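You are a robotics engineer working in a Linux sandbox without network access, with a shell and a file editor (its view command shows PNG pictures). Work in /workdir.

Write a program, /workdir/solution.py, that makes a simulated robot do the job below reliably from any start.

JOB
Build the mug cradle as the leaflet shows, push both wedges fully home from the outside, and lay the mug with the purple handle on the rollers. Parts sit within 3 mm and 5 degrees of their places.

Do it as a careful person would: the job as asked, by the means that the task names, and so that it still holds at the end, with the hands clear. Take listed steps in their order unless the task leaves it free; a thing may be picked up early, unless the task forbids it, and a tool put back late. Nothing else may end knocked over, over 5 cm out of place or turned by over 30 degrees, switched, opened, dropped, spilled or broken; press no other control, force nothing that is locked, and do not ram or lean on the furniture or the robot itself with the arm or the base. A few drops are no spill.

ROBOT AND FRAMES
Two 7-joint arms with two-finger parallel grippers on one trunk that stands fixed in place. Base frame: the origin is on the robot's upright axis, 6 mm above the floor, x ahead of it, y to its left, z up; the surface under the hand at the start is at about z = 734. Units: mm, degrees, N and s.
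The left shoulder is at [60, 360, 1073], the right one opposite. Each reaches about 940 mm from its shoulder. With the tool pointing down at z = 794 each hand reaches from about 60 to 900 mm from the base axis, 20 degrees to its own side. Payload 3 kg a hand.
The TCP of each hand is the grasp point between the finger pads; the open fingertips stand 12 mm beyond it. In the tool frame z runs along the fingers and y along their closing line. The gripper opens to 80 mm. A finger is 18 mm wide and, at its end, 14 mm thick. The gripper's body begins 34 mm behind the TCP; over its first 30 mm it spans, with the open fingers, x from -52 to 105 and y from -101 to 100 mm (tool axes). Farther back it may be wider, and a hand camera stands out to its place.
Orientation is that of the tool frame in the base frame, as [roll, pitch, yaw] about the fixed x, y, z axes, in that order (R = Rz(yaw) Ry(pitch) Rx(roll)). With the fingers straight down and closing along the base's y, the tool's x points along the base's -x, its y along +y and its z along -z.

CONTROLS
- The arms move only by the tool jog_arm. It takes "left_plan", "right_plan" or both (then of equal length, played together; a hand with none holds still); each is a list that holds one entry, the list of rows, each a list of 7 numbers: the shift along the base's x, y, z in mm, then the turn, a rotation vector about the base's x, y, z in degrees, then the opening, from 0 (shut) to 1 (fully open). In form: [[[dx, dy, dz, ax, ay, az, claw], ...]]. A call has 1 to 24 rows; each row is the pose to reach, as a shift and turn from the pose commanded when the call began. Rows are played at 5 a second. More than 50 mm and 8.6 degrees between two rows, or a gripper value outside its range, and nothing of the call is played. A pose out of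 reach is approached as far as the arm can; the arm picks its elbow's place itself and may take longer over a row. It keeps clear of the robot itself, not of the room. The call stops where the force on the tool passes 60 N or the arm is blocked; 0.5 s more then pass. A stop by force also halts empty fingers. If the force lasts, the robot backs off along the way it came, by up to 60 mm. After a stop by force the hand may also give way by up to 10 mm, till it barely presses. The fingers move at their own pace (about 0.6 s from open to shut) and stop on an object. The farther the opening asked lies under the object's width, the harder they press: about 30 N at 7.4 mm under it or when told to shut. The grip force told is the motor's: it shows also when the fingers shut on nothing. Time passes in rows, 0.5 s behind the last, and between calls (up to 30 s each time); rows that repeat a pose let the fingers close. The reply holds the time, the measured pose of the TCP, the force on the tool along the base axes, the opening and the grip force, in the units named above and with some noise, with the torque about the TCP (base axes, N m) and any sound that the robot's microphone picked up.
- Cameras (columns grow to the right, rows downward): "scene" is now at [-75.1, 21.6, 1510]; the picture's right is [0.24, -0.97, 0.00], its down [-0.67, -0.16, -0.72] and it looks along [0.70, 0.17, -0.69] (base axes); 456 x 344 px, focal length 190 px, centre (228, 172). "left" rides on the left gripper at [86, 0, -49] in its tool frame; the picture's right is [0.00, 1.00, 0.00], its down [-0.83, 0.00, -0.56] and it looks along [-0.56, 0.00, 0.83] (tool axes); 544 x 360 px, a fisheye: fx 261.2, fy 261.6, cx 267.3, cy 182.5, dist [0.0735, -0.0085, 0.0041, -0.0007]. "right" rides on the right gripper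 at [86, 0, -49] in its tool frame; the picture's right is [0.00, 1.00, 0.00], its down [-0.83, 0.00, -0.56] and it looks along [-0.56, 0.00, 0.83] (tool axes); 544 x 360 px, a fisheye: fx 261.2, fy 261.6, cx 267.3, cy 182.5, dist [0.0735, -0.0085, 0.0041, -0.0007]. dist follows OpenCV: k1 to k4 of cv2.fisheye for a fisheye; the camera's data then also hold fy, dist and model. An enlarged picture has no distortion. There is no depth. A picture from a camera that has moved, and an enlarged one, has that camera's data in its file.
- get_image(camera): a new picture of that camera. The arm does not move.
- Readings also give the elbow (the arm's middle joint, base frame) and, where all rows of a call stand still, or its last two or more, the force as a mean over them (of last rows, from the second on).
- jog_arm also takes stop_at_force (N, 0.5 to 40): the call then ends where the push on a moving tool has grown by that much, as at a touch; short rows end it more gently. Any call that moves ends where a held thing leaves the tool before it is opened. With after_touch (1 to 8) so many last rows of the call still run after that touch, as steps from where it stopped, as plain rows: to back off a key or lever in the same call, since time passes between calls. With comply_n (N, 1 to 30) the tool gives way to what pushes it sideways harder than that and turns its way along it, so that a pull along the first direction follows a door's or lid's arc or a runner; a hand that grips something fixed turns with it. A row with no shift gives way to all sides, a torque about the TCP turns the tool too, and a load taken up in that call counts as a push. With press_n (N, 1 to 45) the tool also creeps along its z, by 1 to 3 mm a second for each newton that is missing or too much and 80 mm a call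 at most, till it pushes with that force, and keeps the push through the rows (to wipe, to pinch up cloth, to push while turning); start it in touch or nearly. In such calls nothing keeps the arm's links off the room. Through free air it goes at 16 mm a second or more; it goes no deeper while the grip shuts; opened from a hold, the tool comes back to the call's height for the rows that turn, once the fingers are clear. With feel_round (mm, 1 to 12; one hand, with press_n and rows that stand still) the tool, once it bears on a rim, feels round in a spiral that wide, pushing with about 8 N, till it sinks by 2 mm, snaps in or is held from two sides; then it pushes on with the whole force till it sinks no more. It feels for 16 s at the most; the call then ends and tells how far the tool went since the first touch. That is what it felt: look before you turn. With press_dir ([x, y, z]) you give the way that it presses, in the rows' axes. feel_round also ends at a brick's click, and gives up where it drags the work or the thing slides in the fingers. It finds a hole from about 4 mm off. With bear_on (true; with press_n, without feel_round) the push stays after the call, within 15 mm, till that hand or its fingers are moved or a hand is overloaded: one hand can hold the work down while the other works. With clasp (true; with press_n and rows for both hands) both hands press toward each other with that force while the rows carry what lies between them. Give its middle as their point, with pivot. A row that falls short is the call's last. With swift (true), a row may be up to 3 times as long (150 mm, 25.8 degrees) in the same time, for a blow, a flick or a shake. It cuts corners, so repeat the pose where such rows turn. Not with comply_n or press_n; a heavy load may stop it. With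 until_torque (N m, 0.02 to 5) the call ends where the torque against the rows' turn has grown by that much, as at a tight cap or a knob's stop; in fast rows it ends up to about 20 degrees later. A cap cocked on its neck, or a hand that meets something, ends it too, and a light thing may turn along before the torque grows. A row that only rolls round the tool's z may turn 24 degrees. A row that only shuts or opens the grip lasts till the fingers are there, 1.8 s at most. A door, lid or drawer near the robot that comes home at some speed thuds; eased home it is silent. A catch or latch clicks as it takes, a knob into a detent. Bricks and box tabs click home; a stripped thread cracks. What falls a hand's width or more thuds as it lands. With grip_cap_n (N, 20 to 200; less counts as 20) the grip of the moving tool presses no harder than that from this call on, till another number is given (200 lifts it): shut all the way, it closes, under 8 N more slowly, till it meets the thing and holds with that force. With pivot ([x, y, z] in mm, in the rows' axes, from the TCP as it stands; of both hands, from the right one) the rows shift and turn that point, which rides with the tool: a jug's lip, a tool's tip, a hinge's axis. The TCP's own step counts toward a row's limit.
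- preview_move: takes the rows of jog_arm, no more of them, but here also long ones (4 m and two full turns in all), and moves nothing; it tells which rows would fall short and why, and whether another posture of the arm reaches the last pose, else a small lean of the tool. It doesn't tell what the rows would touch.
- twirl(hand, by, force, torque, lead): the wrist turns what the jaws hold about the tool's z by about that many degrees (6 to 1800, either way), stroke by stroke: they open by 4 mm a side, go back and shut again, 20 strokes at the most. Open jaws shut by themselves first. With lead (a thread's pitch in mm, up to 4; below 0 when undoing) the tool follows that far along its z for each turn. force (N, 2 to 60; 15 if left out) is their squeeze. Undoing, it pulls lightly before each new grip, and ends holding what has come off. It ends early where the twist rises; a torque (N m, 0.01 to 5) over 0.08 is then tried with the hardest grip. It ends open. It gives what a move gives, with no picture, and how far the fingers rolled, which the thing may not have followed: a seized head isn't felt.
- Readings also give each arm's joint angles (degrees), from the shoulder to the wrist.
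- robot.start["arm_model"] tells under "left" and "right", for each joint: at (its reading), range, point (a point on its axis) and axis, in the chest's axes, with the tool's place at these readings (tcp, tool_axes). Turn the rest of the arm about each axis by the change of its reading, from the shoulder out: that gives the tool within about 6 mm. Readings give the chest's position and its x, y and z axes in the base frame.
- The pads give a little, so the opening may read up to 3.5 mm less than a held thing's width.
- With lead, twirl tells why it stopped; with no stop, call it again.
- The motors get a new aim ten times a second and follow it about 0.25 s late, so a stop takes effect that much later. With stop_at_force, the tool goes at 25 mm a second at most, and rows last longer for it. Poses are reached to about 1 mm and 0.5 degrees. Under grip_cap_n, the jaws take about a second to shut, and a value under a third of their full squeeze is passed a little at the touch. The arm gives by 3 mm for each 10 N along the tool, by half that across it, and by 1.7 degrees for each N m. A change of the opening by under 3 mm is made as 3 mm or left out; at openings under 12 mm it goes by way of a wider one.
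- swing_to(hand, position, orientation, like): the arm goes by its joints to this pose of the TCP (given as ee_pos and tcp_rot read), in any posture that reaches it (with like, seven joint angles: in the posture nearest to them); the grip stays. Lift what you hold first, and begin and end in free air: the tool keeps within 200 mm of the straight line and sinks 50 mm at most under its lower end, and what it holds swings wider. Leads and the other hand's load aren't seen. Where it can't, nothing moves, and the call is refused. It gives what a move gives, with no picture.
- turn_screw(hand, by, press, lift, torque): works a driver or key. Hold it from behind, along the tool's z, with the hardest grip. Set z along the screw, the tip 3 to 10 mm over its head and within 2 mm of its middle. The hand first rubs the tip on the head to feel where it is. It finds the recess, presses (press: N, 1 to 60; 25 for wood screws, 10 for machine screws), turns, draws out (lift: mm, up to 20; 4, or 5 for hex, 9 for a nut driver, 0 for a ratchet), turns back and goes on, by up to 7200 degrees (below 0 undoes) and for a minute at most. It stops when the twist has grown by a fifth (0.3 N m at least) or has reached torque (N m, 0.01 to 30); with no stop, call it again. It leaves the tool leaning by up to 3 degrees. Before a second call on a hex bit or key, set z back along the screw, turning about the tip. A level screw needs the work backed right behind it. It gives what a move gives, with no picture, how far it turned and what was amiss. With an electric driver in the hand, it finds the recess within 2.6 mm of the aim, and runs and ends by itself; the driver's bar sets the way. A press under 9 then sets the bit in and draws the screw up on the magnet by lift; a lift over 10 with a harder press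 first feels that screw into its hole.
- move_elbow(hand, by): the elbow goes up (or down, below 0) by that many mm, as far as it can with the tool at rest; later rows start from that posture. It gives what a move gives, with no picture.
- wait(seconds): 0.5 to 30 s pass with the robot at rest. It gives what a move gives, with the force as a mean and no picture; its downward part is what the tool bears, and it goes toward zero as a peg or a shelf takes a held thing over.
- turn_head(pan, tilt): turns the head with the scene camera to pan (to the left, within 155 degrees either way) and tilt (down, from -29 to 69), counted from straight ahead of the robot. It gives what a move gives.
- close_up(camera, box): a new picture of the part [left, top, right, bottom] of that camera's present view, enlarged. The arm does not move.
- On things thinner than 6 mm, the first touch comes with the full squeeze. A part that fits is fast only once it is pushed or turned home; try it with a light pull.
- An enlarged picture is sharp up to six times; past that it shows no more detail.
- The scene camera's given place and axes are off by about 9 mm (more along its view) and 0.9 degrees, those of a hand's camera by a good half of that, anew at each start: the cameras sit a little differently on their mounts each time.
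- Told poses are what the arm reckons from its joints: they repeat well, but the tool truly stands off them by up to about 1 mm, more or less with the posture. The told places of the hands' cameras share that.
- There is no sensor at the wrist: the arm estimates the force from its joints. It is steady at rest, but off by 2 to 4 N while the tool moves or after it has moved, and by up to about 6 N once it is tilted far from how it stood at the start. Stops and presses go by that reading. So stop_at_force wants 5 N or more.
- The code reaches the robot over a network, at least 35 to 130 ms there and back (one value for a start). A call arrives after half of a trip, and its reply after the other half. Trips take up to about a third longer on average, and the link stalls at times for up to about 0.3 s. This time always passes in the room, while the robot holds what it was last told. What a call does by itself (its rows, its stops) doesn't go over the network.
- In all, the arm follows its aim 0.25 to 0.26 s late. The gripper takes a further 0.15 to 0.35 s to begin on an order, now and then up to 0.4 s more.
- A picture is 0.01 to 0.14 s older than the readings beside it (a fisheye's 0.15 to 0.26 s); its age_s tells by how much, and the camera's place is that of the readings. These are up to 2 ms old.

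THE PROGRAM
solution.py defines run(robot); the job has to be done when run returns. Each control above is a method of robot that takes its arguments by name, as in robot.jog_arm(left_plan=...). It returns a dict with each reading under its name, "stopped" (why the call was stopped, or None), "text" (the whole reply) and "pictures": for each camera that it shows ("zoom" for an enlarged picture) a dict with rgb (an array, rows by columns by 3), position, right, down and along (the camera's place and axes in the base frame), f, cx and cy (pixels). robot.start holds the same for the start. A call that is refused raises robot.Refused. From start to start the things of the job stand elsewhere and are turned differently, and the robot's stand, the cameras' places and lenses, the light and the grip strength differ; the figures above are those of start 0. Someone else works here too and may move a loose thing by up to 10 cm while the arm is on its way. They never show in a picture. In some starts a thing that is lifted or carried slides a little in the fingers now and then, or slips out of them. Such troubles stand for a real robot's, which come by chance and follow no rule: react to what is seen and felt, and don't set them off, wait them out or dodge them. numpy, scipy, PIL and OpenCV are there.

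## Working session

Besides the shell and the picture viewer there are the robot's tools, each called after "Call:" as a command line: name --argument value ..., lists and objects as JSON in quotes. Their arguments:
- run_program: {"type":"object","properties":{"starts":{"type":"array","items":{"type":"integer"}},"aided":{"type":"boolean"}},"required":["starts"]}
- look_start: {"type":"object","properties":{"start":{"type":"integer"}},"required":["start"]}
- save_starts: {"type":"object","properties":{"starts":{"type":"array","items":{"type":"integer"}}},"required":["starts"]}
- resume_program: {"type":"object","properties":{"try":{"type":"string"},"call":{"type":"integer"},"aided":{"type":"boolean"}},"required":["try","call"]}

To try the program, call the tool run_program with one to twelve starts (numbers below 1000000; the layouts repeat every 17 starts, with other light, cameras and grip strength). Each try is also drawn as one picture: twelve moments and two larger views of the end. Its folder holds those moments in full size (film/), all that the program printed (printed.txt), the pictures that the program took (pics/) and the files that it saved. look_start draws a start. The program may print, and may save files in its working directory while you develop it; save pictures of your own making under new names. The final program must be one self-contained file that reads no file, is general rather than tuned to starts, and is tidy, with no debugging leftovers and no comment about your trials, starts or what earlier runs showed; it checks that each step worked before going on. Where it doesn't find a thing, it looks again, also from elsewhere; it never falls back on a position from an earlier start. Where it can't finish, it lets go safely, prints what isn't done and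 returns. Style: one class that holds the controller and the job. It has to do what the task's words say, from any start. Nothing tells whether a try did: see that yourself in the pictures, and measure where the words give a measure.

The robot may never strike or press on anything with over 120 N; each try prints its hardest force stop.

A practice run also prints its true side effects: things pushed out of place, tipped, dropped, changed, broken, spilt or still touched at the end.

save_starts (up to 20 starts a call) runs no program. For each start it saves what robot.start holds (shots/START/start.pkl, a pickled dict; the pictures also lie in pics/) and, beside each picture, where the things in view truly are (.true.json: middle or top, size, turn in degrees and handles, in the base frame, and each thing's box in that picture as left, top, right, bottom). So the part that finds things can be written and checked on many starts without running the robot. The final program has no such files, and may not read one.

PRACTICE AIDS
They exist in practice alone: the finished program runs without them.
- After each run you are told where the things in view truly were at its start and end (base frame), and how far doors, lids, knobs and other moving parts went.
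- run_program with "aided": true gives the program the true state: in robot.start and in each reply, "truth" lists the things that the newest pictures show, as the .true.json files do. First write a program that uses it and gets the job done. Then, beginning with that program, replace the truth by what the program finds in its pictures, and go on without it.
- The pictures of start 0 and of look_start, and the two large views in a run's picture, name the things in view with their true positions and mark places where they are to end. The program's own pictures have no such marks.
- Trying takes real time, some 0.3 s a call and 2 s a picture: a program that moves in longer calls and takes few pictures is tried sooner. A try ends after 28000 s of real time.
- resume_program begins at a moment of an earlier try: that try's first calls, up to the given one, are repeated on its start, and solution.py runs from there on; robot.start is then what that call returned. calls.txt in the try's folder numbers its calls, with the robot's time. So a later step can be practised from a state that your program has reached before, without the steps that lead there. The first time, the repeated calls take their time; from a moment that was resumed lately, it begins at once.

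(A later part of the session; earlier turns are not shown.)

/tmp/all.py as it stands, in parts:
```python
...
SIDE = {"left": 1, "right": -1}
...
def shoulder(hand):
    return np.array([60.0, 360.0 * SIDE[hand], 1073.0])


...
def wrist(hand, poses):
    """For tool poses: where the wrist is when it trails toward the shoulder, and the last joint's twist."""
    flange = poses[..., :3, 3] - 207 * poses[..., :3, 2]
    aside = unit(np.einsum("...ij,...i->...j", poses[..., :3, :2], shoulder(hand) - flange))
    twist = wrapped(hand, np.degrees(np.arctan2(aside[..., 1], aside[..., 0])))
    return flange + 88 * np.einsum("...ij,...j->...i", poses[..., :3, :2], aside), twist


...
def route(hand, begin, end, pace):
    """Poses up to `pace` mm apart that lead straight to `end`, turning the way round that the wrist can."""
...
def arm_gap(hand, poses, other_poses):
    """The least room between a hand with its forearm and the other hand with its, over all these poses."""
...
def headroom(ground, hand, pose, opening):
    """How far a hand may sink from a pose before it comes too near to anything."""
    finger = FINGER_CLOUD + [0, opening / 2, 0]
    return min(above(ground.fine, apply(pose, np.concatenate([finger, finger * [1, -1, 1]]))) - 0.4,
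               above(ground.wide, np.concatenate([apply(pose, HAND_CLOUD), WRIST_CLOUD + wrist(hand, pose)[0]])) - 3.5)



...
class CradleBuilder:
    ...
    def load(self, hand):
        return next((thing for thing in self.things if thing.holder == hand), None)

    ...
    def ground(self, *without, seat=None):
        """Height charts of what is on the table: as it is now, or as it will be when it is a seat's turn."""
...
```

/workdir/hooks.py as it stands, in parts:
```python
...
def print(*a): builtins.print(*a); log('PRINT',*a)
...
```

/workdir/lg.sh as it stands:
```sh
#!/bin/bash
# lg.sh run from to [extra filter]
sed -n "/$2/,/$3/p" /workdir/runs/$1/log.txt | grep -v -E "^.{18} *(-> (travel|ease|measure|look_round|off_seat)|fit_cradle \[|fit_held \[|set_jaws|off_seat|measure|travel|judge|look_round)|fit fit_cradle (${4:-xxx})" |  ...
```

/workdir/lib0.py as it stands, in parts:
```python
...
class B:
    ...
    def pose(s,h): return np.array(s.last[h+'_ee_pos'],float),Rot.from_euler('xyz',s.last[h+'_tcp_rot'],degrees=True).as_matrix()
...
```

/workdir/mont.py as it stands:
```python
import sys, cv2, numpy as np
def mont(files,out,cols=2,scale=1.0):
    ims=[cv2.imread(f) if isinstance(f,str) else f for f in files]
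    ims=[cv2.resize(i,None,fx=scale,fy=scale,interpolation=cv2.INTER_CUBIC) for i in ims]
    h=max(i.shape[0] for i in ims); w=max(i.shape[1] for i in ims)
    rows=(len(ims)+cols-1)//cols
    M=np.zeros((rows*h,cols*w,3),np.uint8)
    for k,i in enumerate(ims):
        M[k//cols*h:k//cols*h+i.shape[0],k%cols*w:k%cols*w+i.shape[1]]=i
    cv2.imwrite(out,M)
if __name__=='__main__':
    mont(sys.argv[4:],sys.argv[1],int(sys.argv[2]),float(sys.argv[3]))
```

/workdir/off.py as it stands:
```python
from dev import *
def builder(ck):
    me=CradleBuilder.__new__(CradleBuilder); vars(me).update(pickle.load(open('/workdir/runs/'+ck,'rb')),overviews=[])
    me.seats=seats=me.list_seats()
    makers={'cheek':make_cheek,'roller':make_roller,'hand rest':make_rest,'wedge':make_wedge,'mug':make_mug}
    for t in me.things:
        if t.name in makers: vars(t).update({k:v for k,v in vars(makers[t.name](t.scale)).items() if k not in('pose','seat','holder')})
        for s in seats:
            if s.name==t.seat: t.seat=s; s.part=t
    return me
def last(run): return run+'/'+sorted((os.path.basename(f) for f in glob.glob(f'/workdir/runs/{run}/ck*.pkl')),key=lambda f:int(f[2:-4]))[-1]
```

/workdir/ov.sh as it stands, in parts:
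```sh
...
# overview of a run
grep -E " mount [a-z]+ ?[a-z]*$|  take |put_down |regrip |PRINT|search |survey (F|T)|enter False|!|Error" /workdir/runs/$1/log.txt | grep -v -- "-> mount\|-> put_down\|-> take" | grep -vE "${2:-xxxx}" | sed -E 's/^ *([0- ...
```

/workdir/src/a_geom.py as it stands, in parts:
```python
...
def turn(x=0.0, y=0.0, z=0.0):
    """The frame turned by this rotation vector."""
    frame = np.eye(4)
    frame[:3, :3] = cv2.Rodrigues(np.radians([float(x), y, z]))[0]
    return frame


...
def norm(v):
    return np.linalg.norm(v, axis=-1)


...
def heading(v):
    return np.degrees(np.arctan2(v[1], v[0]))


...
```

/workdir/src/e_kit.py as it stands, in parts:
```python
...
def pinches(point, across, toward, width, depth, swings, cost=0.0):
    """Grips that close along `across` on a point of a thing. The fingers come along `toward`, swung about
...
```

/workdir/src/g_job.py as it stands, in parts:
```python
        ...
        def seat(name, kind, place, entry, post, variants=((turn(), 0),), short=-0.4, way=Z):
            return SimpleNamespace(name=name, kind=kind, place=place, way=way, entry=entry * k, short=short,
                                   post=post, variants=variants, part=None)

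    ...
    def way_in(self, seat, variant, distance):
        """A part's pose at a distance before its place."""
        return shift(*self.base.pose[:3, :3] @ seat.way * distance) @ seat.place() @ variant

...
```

Call:
run_program --starts '[4,10,3,5,16,12]' --aided true

```text
start 4: the program ran to its end; ended at 634 s after 407 calls; force stops 0; side effects: none; picture: runs/026_start4/film.png
truly, at the start (base frame, mm): cradle cheek middle [765.0, 345.0, 813.0], turned -83.0 degrees; rubber roller middle [814.0, -32.0, 763.0], turned 7.0 degrees; locking wedge middle [689.0, 375.0, 757.0], turned 67.0 degrees; cradle cheek middle [772.0, 286.0, 813.0], turned -83.0 degrees; rubber roller middle [820.0, -84.0, 763.0], turned 7.0 degrees; locking wedge middle [579.0, -75.0, 739.0], turned 121.0 degrees; hand rest middle [640.0, 106.0, 754.0], turned -81.0 degrees; blank mug with a purple handle middle [848.0, 489.0, 795.0], turned 127.0 degrees; cradle parts board middle [739.0, 118.0, 741.0], turned -83.0 degrees; roller rest middle [817.0, -58.0, 750.0], turned -83.0 degrees
truly, at the end (base frame, mm): cradle cheek middle [766.0, 185.0, 815.0], turned -83.0 degrees; rubber roller middle [760.0, 119.0, 784.0], turned -84.0 degrees; locking wedge middle [724.0, 52.0, 868.0], turned -84.0 degrees; cradle cheek middle [780.0, 58.0, 815.0], turned -83.0 degrees; rubber roller middle [816.0, 126.0, 784.0], turned 96.0 degrees; locking wedge middle [711.0, 178.0, 868.0], turned 97.0 degrees; hand rest middle [717.0, 115.0, 856.0], turned -84.0 degrees; blank mug with a purple handle middle [788.0, 123.0, 850.0], turned -112.0 degrees
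left wedge: the wedge is no longer where it was
left wedge: the wedge has slipped out of the fingers
The cradle is built and the mug lies on it.
clock 633.6 calls 407 real 825

start 10: the program ran to its end; ended at 668 s after 431 calls; force stops 0; side effects: none; picture: runs/026_start10/film.png
truly, at the start (base frame, mm): cradle cheek middle [830.0, 249.0, 824.0], turned -89.0 degrees; rubber roller middle [878.0, -128.0, 775.0], turned -172.0 degrees; locking wedge middle [601.0, 221.0, 763.0], turned -37.0 degrees; cradle cheek middle [831.0, 190.0, 824.0], turned -89.0 degrees; rubber roller middle [840.0, -182.0, 774.0], turned 1.0 degrees; locking wedge middle [597.0, 88.0, 757.0], turned -99.0 degrees; hand rest middle [680.0, 26.0, 766.0], turned -87.0 degrees; blank mug with a purple handle middle [846.0, 378.0, 806.0], turned 68.0 degrees; slotted block middle [845.0, 219.0, 766.0], turned -89.0 degrees; roller rest middle [840.0, -155.0, 762.0], turned -89.0 degrees; cradle parts board middle [780.0, 27.0, 753.0], turned -89.0 degrees; cradle base middle [816.0, 27.0, 768.0], turned -89.0 degrees
truly, at the end (base frame, mm): cradle cheek middle [825.0, 93.0, 826.0], turned -86.0 degrees; rubber roller middle [817.0, 29.0, 796.0], turned -86.0 degrees; locking wedge middle [780.0, -42.0, 879.0], turned -85.0 degrees; cradle cheek middle [834.0, -33.0, 826.0], turned -86.0 degrees; rubber roller middle [872.0, 33.0, 796.0], turned 94.0 degrees; locking wedge middle [770.0, 90.0, 879.0], turned 97.0 degrees; hand rest middle [774.0, 26.0, 867.0], turned -86.0 degrees; blank mug with a purple handle middle [845.0, 31.0, 861.0], turned -173.0 degrees
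mug: the cradle is no longer as it was
The cradle is built and the mug lies on it.
clock 667.8 calls 431 real 934

start 3: the program ran to its end; ended at 512 s after 346 calls; force stops 0; side effects: none; picture: runs/026_start3/film.png
truly, at the start (base frame, mm): cradle cheek middle [794.0, 219.0, 821.0], turned -93.0 degrees; rubber roller middle [781.0, -144.0, 775.0], turned -3.0 degrees; locking wedge middle [571.0, 185.0, 769.0], turned -131.0 degrees; cradle cheek middle [792.0, 163.0, 821.0], turned -93.0 degrees; rubber roller middle [838.0, -240.0, 771.0], turned -7.0 degrees; locking wedge middle [551.0, -152.0, 769.0], turned -41.0 degrees; hand rest middle [624.0, 13.0, 767.0], turned -91.0 degrees; blank mug with a purple handle middle [750.0, 431.0, 794.0], turned -100.0 degrees; roller rest middle [780.0, -172.0, 763.0], turned -93.0 degrees; cradle parts board middle [729.0, 8.0, 754.0], turned -93.0 degrees; cradle base middle [766.0, 6.0, 769.0], turned -93.0 degrees
truly, at the end (base frame, mm): cradle cheek middle [766.0, 66.0, 823.0], turned -92.0 degrees; rubber roller middle [804.0, 4.0, 795.0], turned 87.0 degrees; locking wedge middle [714.0, 67.0, 873.0], turned 88.0 degrees; cradle cheek middle [760.0, -54.0, 823.0], turned -92.0 degrees; rubber roller middle [751.0, 6.0, 795.0], turned 87.0 degrees; locking wedge middle [708.0, -52.0, 873.0], turned -93.0 degrees; hand rest middle [711.0, 8.0, 862.0], turned -93.0 degrees; blank mug with a purple handle middle [777.0, 5.0, 856.0], turned -2.0 degrees
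front roller: the fingers do not get round the roller
front roller: the right hand does not get there
The cradle is built and the mug lies on it.
clock 512.0 calls 346 real 729

start 5: the program ran to its end; ended at 417 s after 291 calls; force stops 0; side effects: none; picture: runs/026_start5/film.png
truly, at the start (base frame, mm): cradle cheek middle [763.0, 202.0, 811.0], turned -89.0 degrees; rubber roller middle [771.0, -158.0, 764.0], turned 1.0 degrees; locking wedge middle [534.0, 97.0, 747.0], turned 80.0 degrees; cradle cheek middle [764.0, 146.0, 811.0], turned -89.0 degrees; rubber roller middle [772.0, -214.0, 764.0], turned 1.0 degrees; locking wedge middle [662.0, -222.0, 759.0], turned -3.0 degrees; hand rest middle [612.0, -12.0, 756.0], turned -87.0 degrees; blank mug with a purple handle middle [692.0, 341.0, 794.0], turned 71.0 degrees; roller rest middle [772.0, -186.0, 752.0], turned -89.0 degrees; slotted block middle [777.0, 174.0, 756.0], turned -89.0 degrees; cradle base middle [748.0, -11.0, 758.0], turned -89.0 degrees; cradle parts board middle [712.0, -11.0, 743.0], turned -89.0 degrees
truly, at the end (base frame, mm): cradle cheek middle [736.0, 69.0, 813.0], turned -108.0 degrees; rubber roller middle [755.0, 0.0, 784.0], turned 71.0 degrees; locking wedge middle [534.0, 97.0, 747.0], turned 80.0 degrees; cradle cheek middle [697.0, -45.0, 813.0], turned -109.0 degrees; rubber roller middle [705.0, 16.0, 784.0], turned 71.0 degrees; locking wedge middle [662.0, -221.0, 759.0], turned -4.0 degrees; hand rest middle [599.0, -10.0, 756.0], turned -96.0 degrees; blank mug with a purple handle middle [692.0, 341.0, 794.0], turned 71.0 degrees; roller rest middle [593.0, -278.0, 755.0], turned -30.0 degrees
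front roller: the cradle is no longer as it was
hand rest: there is no way to take it
hand rest: there is no way to take it
hand rest: there is no way to take it
hand rest: there is no way to take it
hand rest: there is no way to take it
hand rest: there is no way to take it
hand rest: there is no way to take it
hand rest: there is no way to take it
hand rest: there is no way to take it
hand rest: there is no way to take it
hand rest: there is no way to take it
hand rest: there is no way to take it
hand rest: there is no way to take it
hand rest: there is no way to take it
the hand rest could not be put in place
Not done: hand rest, right wedge, left wedge, mug
clock 416.7 calls 291 real 561

start 16: the program ran to its end; ended at 652 s after 404 calls; force stops 0; side effects: none; picture: runs/026_start16/film.png
truly, at the start (base frame, mm): cradle cheek middle [846.0, 231.0, 819.0], turned -91.0 degrees; rubber roller middle [842.0, -158.0, 771.0], turned -1.0 degrees; locking wedge middle [729.0, 158.0, 766.0], turned 97.0 degrees; cradle cheek middle [844.0, 174.0, 819.0], turned -91.0 degrees; rubber roller middle [841.0, -218.0, 771.0], turned -1.0 degrees; locking wedge middle [814.0, -257.0, 766.0], turned -36.0 degrees; hand rest middle [685.0, 6.0, 763.0], turned -89.0 degrees; blank mug with a purple handle middle [706.0, 318.0, 801.0], turned -103.0 degrees; slotted block middle [859.0, 202.0, 763.0], turned -91.0 degrees; roller rest middle [842.0, -188.0, 759.0], turned -91.0 degrees; cradle parts board middle [787.0, 4.0, 750.0], turned -91.0 degrees; cradle base middle [824.0, 3.0, 765.0], turned -91.0 degrees
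truly, at the end (base frame, mm): cradle cheek middle [823.0, 64.0, 821.0], turned -91.0 degrees; rubber roller middle [842.0, -160.0, 771.0], turned -1.0 degrees; locking wedge middle [643.0, 5.0, 766.0], turned 119.0 degrees; cradle cheek middle [821.0, -58.0, 821.0], turned -91.0 degrees; rubber roller middle [640.0, -115.0, 767.0], turned 89.0 degrees; locking wedge middle [814.0, -257.0, 766.0], turned -36.0 degrees; hand rest middle [685.0, 6.0, 763.0], turned -89.0 degrees; blank mug with a purple handle middle [706.0, 318.0, 801.0], turned -103.0 degrees
rear roller: the roller is no longer where it was
the rear roller could not be put in place
Not done: rear roller, front roller, hand rest, right wedge, left wedge, mug
clock 651.9 calls 404 real 758

start 12: the program ran to its end; ended at 635 s after 418 calls; force stops 0; side effects: none; picture: runs/026_start12/film.png
truly, at the start (base frame, mm): cradle cheek middle [786.0, 311.0, 821.0], turned -83.0 degrees; rubber roller middle [917.0, -147.0, 770.0], turned -171.0 degrees; locking wedge middle [613.0, 294.0, 769.0], turned 76.0 degrees; cradle cheek middle [793.0, 255.0, 821.0], turned -83.0 degrees; rubber roller middle [841.0, -110.0, 774.0], turned 7.0 degrees; locking wedge middle [638.0, -135.0, 769.0], turned 99.0 degrees; hand rest middle [660.0, 78.0, 766.0], turned -81.0 degrees; blank mug with a purple handle middle [690.0, 419.0, 804.0], turned 176.0 degrees; roller rest middle [838.0, -80.0, 762.0], turned -83.0 degrees; slotted block middle [803.0, 285.0, 767.0], turned -83.0 degrees; cradle parts board middle [759.0, 91.0, 753.0], turned -83.0 degrees; cradle base middle [795.0, 95.0, 768.0], turned -83.0 degrees
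truly, at the end (base frame, mm): cradle cheek middle [786.0, 155.0, 823.0], turned -83.0 degrees; rubber roller middle [781.0, 93.0, 795.0], turned -83.0 degrees; locking wedge middle [733.0, 148.0, 873.0], turned 97.0 degrees; cradle cheek middle [801.0, 35.0, 823.0], turned -83.0 degrees; rubber roller middle [833.0, 100.0, 795.0], turned 97.0 degrees; locking wedge middle [749.0, 29.0, 873.0], turned -83.0 degrees; hand rest middle [741.0, 88.0, 862.0], turned -83.0 degrees; blank mug with a purple handle middle [807.0, 97.0, 857.0], turned -163.0 degrees
rear roller: it does not go in
The cradle is built and the mug lies on it.
clock 634.8 calls 418 real 877
```

```bash
cd /workdir && W=150 ./lg.sh 026_start5 "mount front roller" "mount hand rest" "cheek" | grep -v "holds\|take_costs" | head -60; ls runs/026_start5/ov | grep jpg | tr '\n' ' ' | cut -c1-900
```

```text
147 mount front roller
147 advance front roller
147 find_missing roller
147 plan roller front roller
147 -> plan plan(right,104,cost 0.2,place None) cpu 0.3
147 take right roller ns
148 play right 2 [-0.01, 0.17, 0.38] [0.07, -0.15, -0.16] F [-0.4, -0.7, -0.7] open 36.8 j [15 56 17]
149 play right 15 [-0.41, -0.02, -0.12] [-0.2, 0.04, -0.03] F [1.8, 1.2, 1.0] open 36.8 j [ 6 45 7]
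150 play right 3 [0.19, -0.02, -0.63] [-0.2, 0.04, 0.07] F [1.9, -0.5, 0.1] open 36.8 j [ 6 50 6]
150 recheck right roller
151 fit recheck roller <[ 772.2 -213.7 764.3] x1 z[0.01, 0.0, 1.0]> sup 0.96/133 |err [0.2 0.3 0.3] yaw 1.0 tilt 2 d [-0.3 -0.2 1.9 -0.1 0.1 -0.1] 
152 play right 2 [0.0, 0.26, 0.27] [-0.13, -0.02, 0.17] F [-0.1, -0.1, -3.0] open 36.8 j [ 6 53 6]
153 play right 2 [0.21, 0.19, -0.13] [-0.13, -0.02, 0.17] F [-0.5, -0.6, -2.0] open 36.8 j [ 7 56 6]
154 play right 3 [0.15, 0.03, 0.01] [-0.09, -0.12, 0.12] F [-1.2, -0.6, -1.9] open 21.7 j [ 7 56 6]
154 insert plan(right,104,cost 0.2,place None) front roller
154 carry roller <[734. -10.3 819.3] x91 z[0.0, 0.0, 1.0]>
155 play right 5 [-0.4, -0.18, -0.28] [-0.06, 0.02, 0.08] F [0.7, -0.8, -3.2] open 21.7 j [ 6 46 6]
156 play right 13 [0.8, 0.2, -0.68] [0.4, 0.3, -0.31] F [-0.4, -2.9, -3.3] open 21.7 j [12 55 22]
157 play right 3 [0.2, 0.1, 0.85] [-0.2, 0.2, -0.21] F [1.9, -1.0, -0.1] open 21.7 j [13 58 21]
157 face left arr(108, 3) 35 35 330
158 play left 3 [-0.02, 0.54, 0.41] [0.03, -0.17, 0.11] F [-1.4, -2.2, 2.4] open 79.8 j [ 0 24 11]
160 PRINT front roller: the cradle is no longer as it was
160 recover
160 survey
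160 face left arr(8, 3) 28.3 78 270
160 park right
161 play right 5 [-0.06, -0.33, -0.04] [-0.04, 0.14, -0.25] F [0.3, -1.3, -5.2] open 21.7 j [12 51 23]
162 play right 14 [0.1, -0.62, 0.05] [-0.14, -0.06, 0.15] F [0.8, -2.4, -2.3] open 21.7 j [-21 18 26]
163 play left 13 [0.15, -0.29, -0.93] [-0.22, 0.01, 0.02] F [-0.9, 1.9, -1.2] open 79.8 j [31 48 -6]
164 face left arr(8, 3) -6.7 45 270
165 play left 8 [0.12, -0.16, 0.22] [-0.12, 0.19, 0.07] F [-0.6, 0.2, 0.1] open 79.8 j [ 47 29 -15]
166 face left arr(8, 3) 73.3 45 270
167 play left 14 [-0.04, 0.6, -0.18] [-0.12, 0.06, -0.13] F [-2.2, -1.0, -1.1] open 79.8 j [15 31 6]
168 face left arr(8, 3) 28.3 78 416.0
169 play left 9 [-0.22, -0.23, -0.25] [-0.22, 0.01, 0.22] F [0.2, 1.0, -1.6] open 79.8 j [29 30 -1]
170 face left arr(8, 3) -6.7 45 416.0
171 play left 8 [-0.05, -0.6, 0.38] [0.02, -0.2, -0.01] F [-0.5, 1.1, -0.4] open 79.8 j [43 9 -2]
172 face left arr(8, 3) 73.3 45 416.0
173 play left 16 [-0.24, 0.65, -0.02] [0.1, -0.09, -0.09] F [-1.2, -1.1, 0.8] open 79.8 j [11 26 -1]
174 fit_cradle base <[719.6 12.9 766.1] x-18 z[-0.0, 0.0, 1.0]> sup 0.73/201 |err [ 0.6 1.9 -1.3] yaw -108.0 tilt 0 d [ 0.1 0.5 -0. 0. -0. 0.1] 
174 fit_cradle roller <[756.2 0.4 783. ] x71 z[-0.0, -0.0, 1.0]> sup 0.88/71 |err [ 1.2 1.4 -2. ] yaw 71.0 tilt 11 d [-0.5 0.3 -0.1 0. -0.4 0.1] 
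174 -> survey True cpu 2.0
174 set_aside roller
174 put_down roller <[ 619.1 -291. 758.8] x61 z[-0.0, 0.0, 1.0]>
174 carry roller <[ 619.1 -291. 783.8] x61 z[-0.0, 0.0, 1.0]>
175 play right 7 [-0.16, -0.38, 0.31] [0.04, -0.12, 0.32] F [-0.2, -0.9, -3.3] open 21.7 j [-9 31 15]
177 ! {'stopped in row 1 (right hand)': 'the force on the tool changed by as much as was asked; the c'}
177 play right 2 [-0.01, 0.53, 10.76] [0.25, -0.1, -0.18] F [-0.7, -2.3, -2.7] open 21.7 j [-8 34 14]
177 let_go roller
178 play right 3 [0.3, -0.8, -0.1] [-0.0, -0.0, -0.0] F [-0.7, -2.8, -1.2] open 29.7 j [-8 34 14]
179 play right 5 [0.11, -0.46, 0.23] [-0.0, -0.0, -0.0] F [-0.2, -2.0, -0.2] open 29.7 j [-10 27 16]
179 lose roller
179 advance front roller
179 find_missing roller
179 find roller
179 examine roller [ 618.3 -291.4 762.5] 0
179 face right arr(8, 3) 7.0 78 270
180 play right 11 [-0.36, -0.27, -0.1] [0.06, 0.31, 0.16] F [1.0, -0.3, 0.3] open 79.8 j [-2 23 11]
181 face right arr(8, 3) -28.0 45 270
182 play right 10 [-0.35, 0.17, -0.45] [-0.03, 0.36, 0.05] F [-0.1, -0.4, -0.6] open 79.8 j [4 0 9]
0028_find_base_base.jpg 0034_search_slottedblock.jpg 0040_search_mug.jpg 0046_search_handrest.jpg 0052_search_roller.jpg 0058_search_roller.jpg 0064_search_wedge.jpg 0070_search_wedge.jpg 0072_recheck_cheek.jpg 0080_fit_cradle_base.jpg 0083_fit_cradle_base.jpg 0087_fit_cradle_base.jpg 0090_fit_cradle_base.jpg 0093_fit_cradle_base.jpg 0097_fit_cradle_base.jpg 0101_fit_cradle_base.jpg 0103_recheck_cheek.jpg 0111_fit_cradle_base.jpg 0114_fit_cradle_base.jpg 0118_fit_cradle_base.jpg 0122_fit_cradle_base.jpg 0127_recheck_roller.jpg 0136_fit_cradle_base.jpg 0139_fit_cradle_base.jpg 0143_fit_cradle_base.jpg 0147_fit_cradle_base.jpg 0151_recheck_roller.jpg 0174_fit_cradle_base.jpg 0185_search_roller.jpg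 0187_recheck_roller.jpg 0196_fit_cradle_base.jpg 0199_fit_cradle_base.jpg 0203_fit_cradle_base.jpg 0207_fit_cradle_base.jpg 0216_fit_cradle_base.jpg 0222_fit_cradle_base.jpg 0228_fit_cradle_base.
```

```bash
cd /workdir && ls runs/026_start5/pics | grep -E "^0?(14[5-9]|15[0-9]|160)" | tr '\n' ' '; ls runs/026_start5/pics | head -5; sed -n '150,160p' runs/026_start5/calls.txt | cut -c1-200; python3 mont.py /tmp/m.jpg 1 0.75 runs/026_start5/ov/0174_fit_cradle_base.jpg runs/026_start5/ov/0185_search_roller.jpg runs/026_start5/ov/0058_search_roller.jpg
```

```text
145_zoom.json 145_zoom.png 151_zoom.json 151_zoom.png 160_zoom.json 160_zoom.png 000_left.json
000_left.png
000_right.json
000_right.png
000_scene.json
150 205.2 s jog_arm
151 205.3 s close_up
152 206.3 s jog_arm
153 208.2 s jog_arm
154 209.7 s jog_arm
155 211.3 s jog_arm
156 214.5 s jog_arm
157 215.6 s jog_arm
158 217.0 s jog_arm
159 217.0 s close_up
160 217.1 s close_up
```

View /tmp/m.jpg

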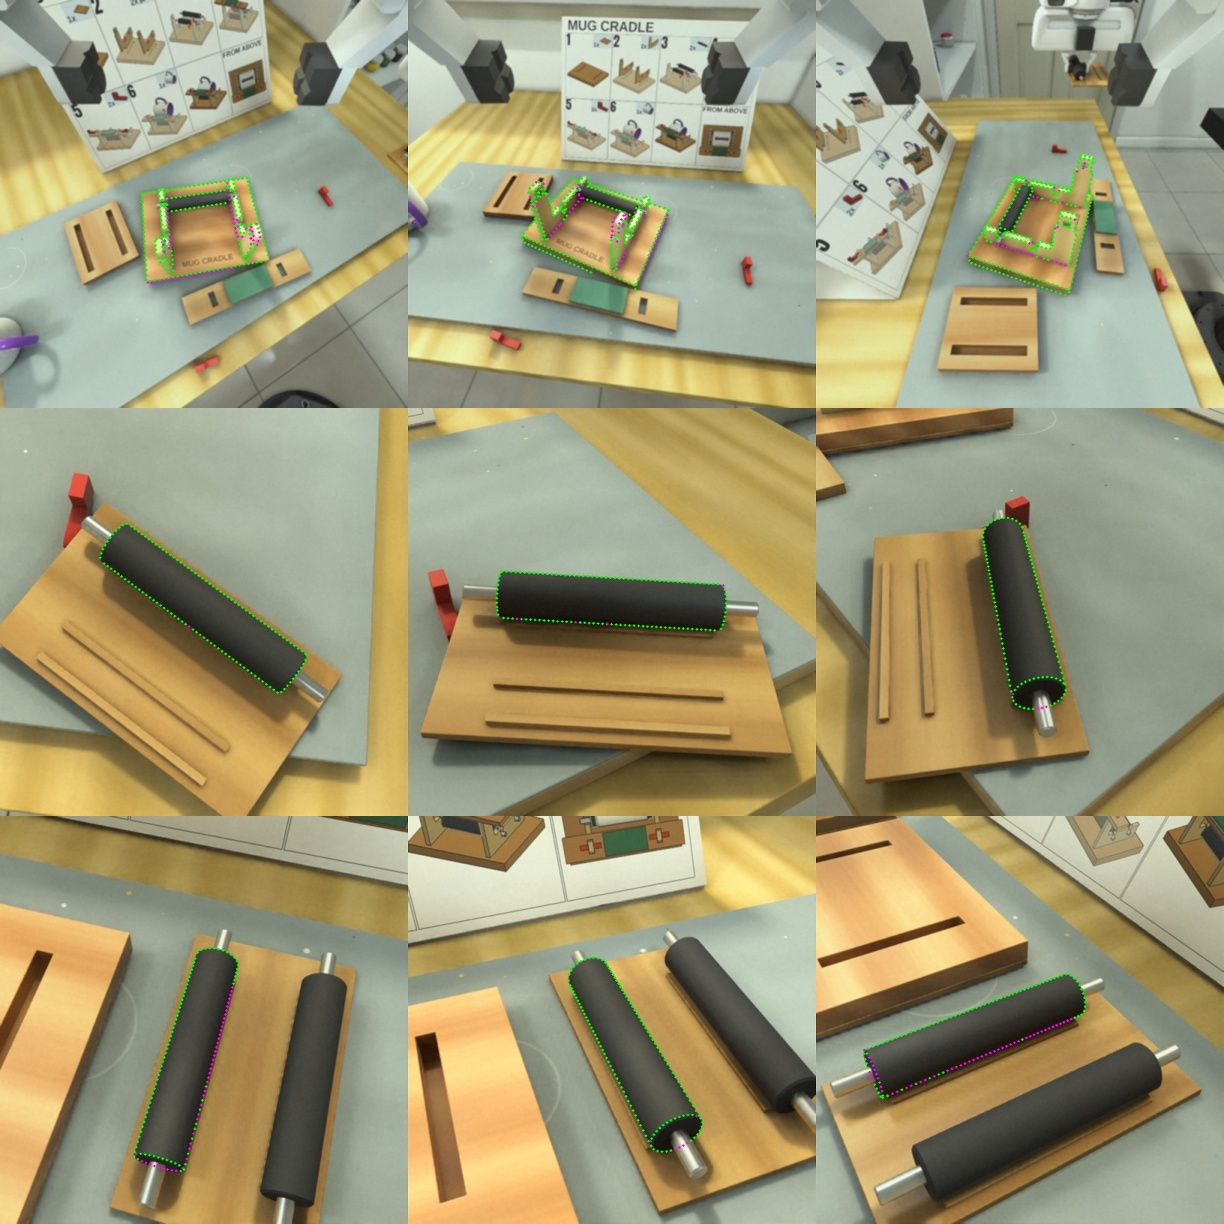

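```bash
cd /workdir && grep -E "> plan|PRINT| mount |search .* roller|recheck roller" runs/026_start16/log.txt | sed -E 's/^ *([0-9]+) +[0-9.]+ +[0-9]+ +/\1 /; s/  +/ /g' | cut -c1-160 | head -34
```

```text
50 search 0.86 roller <[ 841.8 -218.6 769.6] x-1 z[0.0, 0.0, 1.0]> sup 0.98/290 |err [ 0.8 -0.6 -1.4] yaw -1.0 tilt 4 cpu 1
56 search 0.85 roller <[ 843.3 -158.3 769.5] x-1 z[0.0, -0.02, 1.0]> sup 0.96/294 |err [ 1.3 -0.3 -1.5] yaw -1.0 tilt 4 cpu 1
68 mount right cheek
68 -> plan plan(left,0,cost inf,place None) cpu 0.1
68 -> plan plan(left,4,cost 0.8,place None) cpu 0.0
68 -> plan plan(left,4,cost 0.8,place None) cpu 0.0
89 mount left cheek
89 -> plan plan(left,8,cost 5.4,place <[640.1 10.9 754.2] x-61 z[-0.0, 0.0, 1.0]>) cpu 0.1
108 -> plan plan(left,6,cost 0.4,place None) cpu 0.0
129 -> mount None cpu 4.2
129 mount rear roller
129 -> plan plan(right,102,cost 24.7,place <[669.8 166.1 765.6] x59 z[-0.0, 0.0, 1.0]>) cpu 0.1
129 -> plan plan(right,20,cost 25.7,place <[ 639.9 -113.3 765.9] x89 z[-0.0, 0.0, 1.0]>) cpu 0.1
131 fit recheck roller <[ 841. -218.8 770.7] x-1 z[0.0, 0.0, 1.0]> sup 0.93/115 |err [-0. -0.8 -0.3] yaw -1.0 tilt 4 d [-0.8 -0.2 1.1 -0.2 0.1 0.1] 
150 search 0.67 roller <[669.6 164.3 765.1] x59 z[0.57, -0.34, 0.75]> sup 0.71/225 |err [ 0.6 -0.7 -1.9] yaw 59.0 tilt 7 cpu 3
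150 -> plan plan(right,60,cost 24.8,place <[ 639.9 -113.3 765.9] x89 z[-0.0, 0.0, 1.0]>) cpu 0.1
150 -> plan plan(right,20,cost 25.7,place <[ 639.9 -113.3 765.9] x89 z[-0.0, 0.0, 1.0]>) cpu 0.1
154 fit recheck roller <[669.6 164.9 766.7] x59 z[0.0, 0.0, 1.0]> sup 0.94/109 |err [ 0.6 -0.1 -0.3] yaw 59.0 tilt 7 d [ 0.5 0.3 0.7 0. 0.3 -0. ] 
170 search 0.77 roller <[ 640.3 -115. 766.1] x89 z[0.08, 0.0, 1.0]> sup 0.94/306 |err [ 0.3 -0. -0.9] yaw 89.0 tilt 7 cpu 1
170 -> plan plan(left,105,cost 24.2,place <[717.8 165.1 765.7] x149 z[-0.0, 0.0, 1.0]>) cpu 0.1
170 -> plan plan(right,20,cost 25.7,place <[ 662.2 -193.8 766. ] x59 z[-0.0, 0.0, 1.0]>) cpu 0.1
173 fit recheck roller <[ 640.5 -113.9 766.5] x89 z[-0.0, 0.0, 1.0]> sup 0.96/125 |err [ 0.5 1.1 -0.5] yaw 89.0 tilt 7 d [ 1.1 -0.2 0.2 -0. -0.1 0.1] 
190 search 0.73 roller <[718.1 164.9 766.4] x-31 z[-0.11, -0.19, 0.98]> sup 0.91/285 |err [ 0.1 -0.1 -0.6] yaw 149.0 tilt 7 cpu 1
190 -> plan plan(left,104,cost 24.2,place <[ 639.9 -113.3 765.9] x-91 z[-0.0, 0.0, 1.0]>) cpu 0.1
190 -> plan plan(right,20,cost 25.7,place <[ 639.9 -113.3 765.9] x89 z[-0.0, 0.0, 1.0]>) cpu 0.1
193 fit recheck roller <[717.2 165.3 765.7] x-31 z[-0.01, 0.0, 1.0]> sup 0.88/113 |err [-0.8 0.3 -1.3] yaw 149.0 tilt 7 d [-1. -0.1 -0.3 0.3 -0.7 0.1] 
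210 search 0.77 roller <[ 640.8 -116.1 765.6] x89 z[-0.0, 0.0, 1.0]> sup 0.93/301 |err [ 0.8 -1.1 -1.4] yaw 89.0 tilt 7 cpu 1
210 -> plan plan(left,105,cost 24.2,place <[717.8 165.1 765.7] x149 z[-0.0, 0.0, 1.0]>) cpu 0.1
210 -> plan plan(right,20,cost 25.7,place <[ 686.2 -194.3 766.1] x59 z[-0.0, 0.0, 1.0]>) cpu 0.1
214 fit recheck roller <[ 641.4 -115.3 767.2] x89 z[-0.0, 0.01, 1.0]> sup 0.96/125 |err [ 1.4 -0.3 0.2] yaw 89.0 tilt 7 d [ 0.8 -0.5 1. -0.1 0.1 0.2] 
231 search 0.71 roller <[717.7 165.6 766.3] x-31 z[-0.05, -0.1, 0.99]> sup 0.88/273 |err [ 0.7 0.6 -0.7] yaw 149.0 tilt 7 cpu 1
231 -> plan plan(left,104,cost 24.2,place <[ 639.9 -113.3 765.9] x-91 z[-0.0, 0.0, 1.0]>) cpu 0.1
231 -> plan plan(right,20,cost 25.7,place <[ 639.9 -113.3 765.9] x89 z[-0.0, 0.0, 1.0]>) cpu 0.1
234 fit recheck roller <[719.3 165.9 768.2] x-33 z[-0.02, 0.01, 1.0]> sup 0.04/5 |err [ 21.3 -44.1 1.2] yaw 118.0 tilt 77 d [ 1.2 1.1 1.9 -0. -1.3 -2.4] 
```

```bash
cd /workdir && W=150 ./lg.sh 026_start3 "mount front roller" "mount hand rest" "cheek|base|roller" | grep -v "holds\|take_costs\| face \|open 79\|open 80" | head -52
```

```text
136 mount front roller
136 advance front roller
136 find_missing roller
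136 plan roller front roller
136 -> plan plan(right,62,cost 0.5,place None) cpu 0.3
136 take right roller ns
137 play right 2 [0.3, -0.15, -0.12] [0.13, -0.26, 0.06] F [-0.7, -0.3, -0.1] open 36.4 j [33 55 -8]
138 play right 16 [-0.53, -0.39, -0.12] [-0.11, -0.06, -0.2] F [-1.5, -0.6, 0.1] open 36.4 j [ 19 55 -17]
139 play right 3 [-0.13, -0.29, -0.52] [-0.12, -0.16, -0.1] F [-1.7, -1.2, -0.7] open 36.4 j [ 19 60 -16]
139 recheck right roller
140 fit recheck roller <[ 837.8 -238.7 770. ] x-7 z[-0.01, 0.01, 1.0]> sup 0.93/118 |err [-0.2 -0.7 -1. ] yaw -7.0 tilt 8 d [-1. 2.1 -0.2 -0.7 -0.5 0.
141 play right 2 [0.31, 0.42, -0.0] [0.25, 0.16, 0.26] F [-1.6, -1.2, 0.4] open 36.4 j [ 20 63 -18]
142 ! {'stopped in row 2 (right hand)': 'the force on the tool changed by as much as was asked; the c'}
142 play right 2 [0.27, 1.0, 5.1] [-0.27, 0.02, -0.24] F [-1.8, -0.5, 0.7] open 36.4 j [ 20 66 -18]
143 play right 3 [0.25, 0.26, -0.4] [-0.37, 0.03, -0.24] F [-0.4, 0.2, -0.6] open 36.4 j [ 20 60 -18]
143 lose roller
143 PRINT front roller: the fingers do not get round the roller
143 recover
143 survey
149 -> survey True cpu 1.2
149 advance front roller
149 find_missing roller
149 find roller
149 examine roller [ 837.6 -238.7 774.3] 0
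155 search 0.78 roller <[ 838.1 -238.6 770.3] x-7 z[-0.0, -0.05, 1.0]> sup 0.95/291 |err [ 0.1 -0.6 -0.7] yaw -7.0 tilt 8 cpu 1
155 -> examine True cpu 1.1
155 plan roller front roller
155 -> plan plan(right,102,cost 0.6,place None) cpu 0.3
155 take right roller ns
156 play right 11 [0.05, 0.05, -0.14] [-0.01, -0.07, 0.03] F [-2.1, -0.7, 0.3] open 36.0 j [ 26 54 -21]
156 recheck right roller
157 fit recheck roller <[ 838.1 -238.4 771.3] x-7 z[0.01, -0.0, 1.0]> sup 0.93/113 |err [ 0.1 -0.4 0.3] yaw -7.0 tilt 8 d [-0. 0.1 0.9 0.1 0.2 -0.2] 
158 play right 2 [-0.38, -0.44, -0.65] [0.15, 0.07, 0.3] F [-2.3, -1.3, -0.2] open 36.0 j [ 24 58 -20]
159 ! {'stopped in row 2 (right hand)': 'the force on the tool changed by as much as was asked; the c'}
159 play right 2 [-0.13, -0.22, 1.26] [0.25, 0.05, 0.32] F [-1.6, -1.5, 1.4] open 36.0 j [ 23 62 -19]
160 play right 2 [0.3, 0.0, 0.2] [-0.0, -0.0, 0.0] F [-1.4, -1.3, -0.4] open 36.0 j [ 23 62 -19]
161 play right 3 [0.11, 0.0, 0.14] [-0.0, -0.0, 0.0] F [-1.7, -1.5, -0.3] open 21.6 j [ 23 62 -19]
161 insert plan(right,102,cost 0.6,place None) front roller
161 carry roller <[751.8 6.5 829.8] x87 z[0.0, 0.0, 1.0]>
162 play right 12 [-0.72, 0.0, -0.41] [-0.0, -0.0, 0.0] F [-2.1, -1.9, -0.4] open 21.6 j [ 25 41 -23]
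163 play right 16 [5.48, -7.93, 0.69] [-0.53, -0.45, -2.02] F [9.3, -12.8, -2.8] open 21.6 j [24 43 0]
164 play right 10 [-5.22, 8.57, 1.07] [0.61, 0.17, 1.76] F [-0.1, 1.8, 2.9] open 21.2 j [12 58 21]
164 PRINT front roller: the right hand does not get there
164 recover
164 survey
164 park right
165 play right 5 [0.0, -0.8, -1.36] [0.1, 0.19, -0.05] F [-0.7, -1.8, -2.8] open 21.2 j [11 51 22]
166 play right 14 [-0.57, -0.97, -1.58] [0.1, 0.19, -0.05] F [0.1, -0.9, -2.0] open 21.2 j [-22 17 27]
172 -> survey True cpu 1.2
172 set_aside roller
172 put_down roller <[ 642.5 -268.8 770.3] x57 z[-0.0, 0.0, 1.0]>
172 carry roller <[ 642.5 -268.8 795.3] x57 z[-0.0, 0.0, 1.0]>
```

```bash
cd /workdir && cat > t5.py <<'E'
from off import *
me=builder('026_start16/ck129.pkl')
r=[t for t in me.things if t.name=='roller'][0]; seat=me.seats[2]; k=r.scale
g=me.ground(r); print(k,seat.place()[:3,3])
for h in SIDE:
 for along in (0,30,42):
  for roll in (0,7,14,21,28):
   out=[]
   for sw in (-15,0,8,15,22,30):
    best=None
    for way in (0,1):
      p=seat.place(); s=SIDE[h]
      gr=pinches([s*along,0,0],Y,-Z,23.4*k,5.5,[-s*sw*-1])[way]
      T=[me.way_in(seat,turn(x=-roll),d)@gr.pose for d in (seat.entry,seat.short+2)]
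      hr=min(headroom(g,h,t,gr.width+8) for t in T)
      pl,tw=wrist(h,T[1]); tw=SIDE[h]*tw
      if -175<tw<105 and (best is None or hr>best[0]): best=(hr,'r%.0f t%.0f h%.0f'%(norm(pl-shoulder(h)),tw,hr))
    out.append(best[1])
   if h=='left': print(h,along,roll,out)
E
python3 t5.py; python3 - <<'E'
import json,glob
for s in (5,16,0,13):
    T=json.load(open(glob.glob(f'/workdir/shots/{s}/**/*scene.true.json',recursive=True)[0])); T=T if isinstance(T,list) else T.get('things',T)
    print([(t['name'],t['size'],t.get('centre',t.get('middle'))[2]) for t in T if 'roller' in t['name'] or 'base' in t['name']])
E
```

```text
0.9848160814687652 [863.44   2.01 790.31]
left 0 0 ['r816 t-64 h19', 'r794 t-67 h19', 'r784 t-70 h19', 'r776 t-72 h19', 'r770 t-75 h-7', 'r764 t101 h-25']
left 0 7 ['r794 t-61 h15', 'r772 t-66 h15', 'r762 t-69 h15', 'r755 t-73 h15', 'r749 t103 h-10', 'r745 t99 h-37']
left 0 14 ['r773 t-58 h12', 'r751 t-65 h12', 'r742 t-69 h12', 'r736 t-73 h12', 'r732 t102 h-22', 'r728 t96 h-43']
left 0 21 ['r755 t-54 h9', 'r734 t-63 h9', 'r725 t-68 h9', 'r720 t-74 h4', 'r716 t100 h-35', 'r714 t92 h-65']
left 0 28 ['r739 t-50 h-4', 'r719 t-60 h6', 'r711 t-67 h6', 'r707 t-74 h-4', 'r704 t99 h-45', 'r703 t89 h-77']
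left 30 0 ['r803 t-65 h19', 'r783 t-69 h-44', 'r773 t-71 h-46', 'r766 t-74 h-48', 'r761 t103 h-51', 'r755 t100 h-55']
left 30 7 ['r781 t-63 h16', 'r760 t-68 h-56', 'r751 t-71 h-58', 'r745 t-75 h-61', 'r740 t101 h-64', 'r736 t97 h-68']
left 30 14 ['r760 t-60 h12', 'r740 t-67 h-69', 'r731 t-71 h-71', 'r726 t104 h-74', 'r722 t99 h-77', 'r719 t94 h-81']
left 30 21 ['r741 t-56 h9', 'r722 t-65 h-82', 'r714 t-70 h-84', 'r709 t104 h-87', 'r706 t98 h-90', 'r705 t90 h-93']
left 30 28 ['r725 t-52 h6', 'r707 t-62 h-96', 'r700 t-69 h-97', 'r696 t104 h-100', 'r694 t96 h-102', 'r693 t86 h-106']
left 42 0 ['r799 t-66 h-38', 'r778 t-70 h-44', 'r769 t-72 h-46', 'r763 t-75 h-48', 'r757 t102 h-51', 'r752 t99 h-55']
left 42 7 ['r776 t-64 h-50', 'r756 t-69 h-56', 'r747 t-72 h-58', 'r741 t104 h-61', 'r737 t101 h-64', 'r733 t96 h-68']
left 42 14 ['r755 t-60 h-64', 'r735 t-67 h-69', 'r727 t-72 h-71', 'r722 t104 h-74', 'r718 t99 h-77', 'r716 t93 h-81']
left 42 21 ['r736 t-57 h-77', 'r717 t-65 h-82', 'r710 t-71 h-84', 'r705 t103 h-87', 'r703 t97 h-90', 'r701 t89 h-93']
left 42 28 ['r720 t-53 h-91', 'r702 t-63 h-96', 'r696 t-70 h-97', 'r692 t103 h-100', 'r690 t95 h-102', 'r690 t85 h-106']
[('rubber roller', [143.0, 23.0, 23.0], 764.0), ('rubber roller', [143.0, 23.0, 23.0], 764.0), ('roller rest', [90.0, 150.0, 7.0], 752.0), ('cradle base', [198.0, 156.0, 19.0], 758.0)]
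[('rubber roller', [145.0, 23.0, 23.0], 771.0), ('rubber roller', [145.0, 23.0, 23.0], 771.0), ('roller rest', [96.0, 156.0, 7.0], 759.0), ('cradle base', [201.0, 158.0, 19.0], 765.0)]
[('rubber roller', [148.0, 23.0, 23.0], 762.0), ('rubber roller', [148.0, 23.0, 23.0], 762.0), ('roller rest', [83.0, 143.0, 7.0], 750.0), ('cradle base', [205.0, 161.0, 19.0], 756.0)]
[('rubber roller', [150.0, 24.0, 24.0], 769.0), ('rubber roller', [150.0, 24.0, 24.0], 769.0), ('cradle base', [208.0, 163.0, 20.0], 763.0), ('roller rest', [94.0, 156.0, 6.0], 756.0)]
```

```bash
cd /workdir && cat > t5.py <<'E'
from off import *
me=builder('026_start3/ck136.pkl')
print(me.aim['left'],wrist('left',me.aim['left']))
r=[t for t in me.things if t.name=='roller' and not t.seat][0]; seat=me.seats[3]
g=r.grips[102]; a=r.pose@g.pose
print(a)
for v,c in seat.variants:
    e=me.way_in(seat,v,seat.entry+16)
    if c==0 and abs(heading(e[:3,0])-87)<3:
        e=e@g.pose; print(e)
        for lv in (900,):
            up=a.copy(); up[2,3]=lv; ov=e.copy(); ov[2,3]=lv
            for p in route('right',up,ov,25): print(p[:3,3],round(arm_gap('right',[p],[me.aim['left']])),wrist('right',p)[1].round(),norm(wrist('right',p)[0]-shoulder('right')).round())
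E
python3 t5.py; grep -E "^ *(12[0-9]|16[1-5]) " runs/026_start3/log.txt | grep "play" | sed -E 's/  +/ /g'| cut -c1-150; ls runs/026_start3/film
```

```text
[[ -0.15   0.98   0.09 769.9 ]
 [  0.84   0.17  -0.52 199.86]
 [ -0.53  -0.    -0.85 964.3 ]
 [  0.     0.     0.     1.  ]] (array([ 663.86,  312.17, 1127.8 ]), np.float64(-74.85032107441572))
[[  -0.96    0.13    0.26  838.65]
 [   0.12    0.99   -0.03 -240.89]
 [  -0.26    0.     -0.97  776.56]
 [   0.      0.      0.      1.  ]]
[[ -0.05  -1.     0.01 751.22]
 [ -0.96   0.05   0.26   6.49]
 [ -0.26   0.    -0.97 836.55]
 [  0.     0.     0.     1.  ]]
[ 832.82 -224.4   900.  ] 278 -12.0 651.0
[ 826.99 -207.91  900.  ] 261 -7.0 650.0
[ 821.16 -191.42  900.  ] 245 -1.0 650.0
[ 815.34 -174.93  900.  ] 230 4.0 651.0
[ 809.51 -158.43  900.  ] 216 10.0 651.0
[ 803.68 -141.94  900.  ] 203 15.0 652.0
[ 797.85 -125.45  900.  ] 192 20.0 653.0
[ 792.02 -108.96  900.  ] 182 26.0 654.0
[786.19 -92.46 900.  ] 172 31.0 656.0
[780.36 -75.97 900.  ] 164 36.0 657.0
[774.53 -59.48 900.  ] 156 42.0 659.0
[768.71 -42.99 900.  ] 149 47.0 662.0
[762.88 -26.49 900.  ] 142 52.0 664.0
[757.05 -10.   900.  ] 135 58.0 666.0
[751.22   6.49 900.  ] 119 63.0 669.0
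 120 171.3 235 play right 4 [-0.01, -0.17, 0.38] [-0.02, 0.11, -0.1] F [-1.4, -0.7, -1.7] open 21.2 j [ 28 54 -17]
 121 175.1 239 play right 16 [0.5, -0.21, -0.52] [0.1, 0.1, -0.01] F [-1.6, -0.4, -0.3] open 21.2 j [32 60 -7]
 122 176.0 240 play right 2 [0.4, -0.41, -0.21] [0.1, 0.1, -0.01] F [-1.3, -1.3, 0.0] open 21.2 j [32 61 -7]
 123 179.9 245 play left 12 [-0.14, 0.49, -0.43] [0.07, 0.18, 0.19] F [-2.2, 0.6, 0.7] open 80.0 j [-1 34 10]
 126 181.8 249 play right 4 [-0.26, 0.66, -0.16] [-0.11, 0.14, 0.17] F [-1.6, -0.1, -1.1] open 21.2 j [32 63 -7]
 129 183.4 253 play right 2 [-0.21, -0.34, 0.32] [-0.16, 0.06, 0.18] F [-1.8, 0.5, -0.5] open 21.2 j [32 63 -7]
 161 227.9 304 play right 3 [0.11, 0.0, 0.14] [-0.0, -0.0, 0.0] F [-1.7, -1.5, -0.3] open 21.6 j [ 23 62 -19]
 162 230.9 309 play right 12 [-0.72, 0.0, -0.41] [-0.0, -0.0, 0.0] F [-2.1, -1.9, -0.4] open 21.6 j [ 25 41 -23]
 163 234.7 314 play right 16 [5.48, -7.93, 0.69] [-0.53, -0.45, -2.02] F [9.3, -12.8, -2.8] open 21.6 j [24 43 0]
 164 237.8 319 play right 10 [-5.22, 8.57, 1.07] [0.61, 0.17, 1.76] F [-0.1, 1.8, 2.9] open 21.2 j [12 58 21]
 165 239.5 322 play right 5 [0.0, -0.8, -1.36] [0.1, 0.19, -0.05] F [-0.7, -1.8, -2.8] open 21.2 j [11 51 22]
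00_0s.png
01_25s.png
02_47s.png
03_81s.png
04_108s.png
05_138s.png
06_185s.png
07_231s.png
08_291s.png
09_363s.png
10_457s.png
11_512s.png
```

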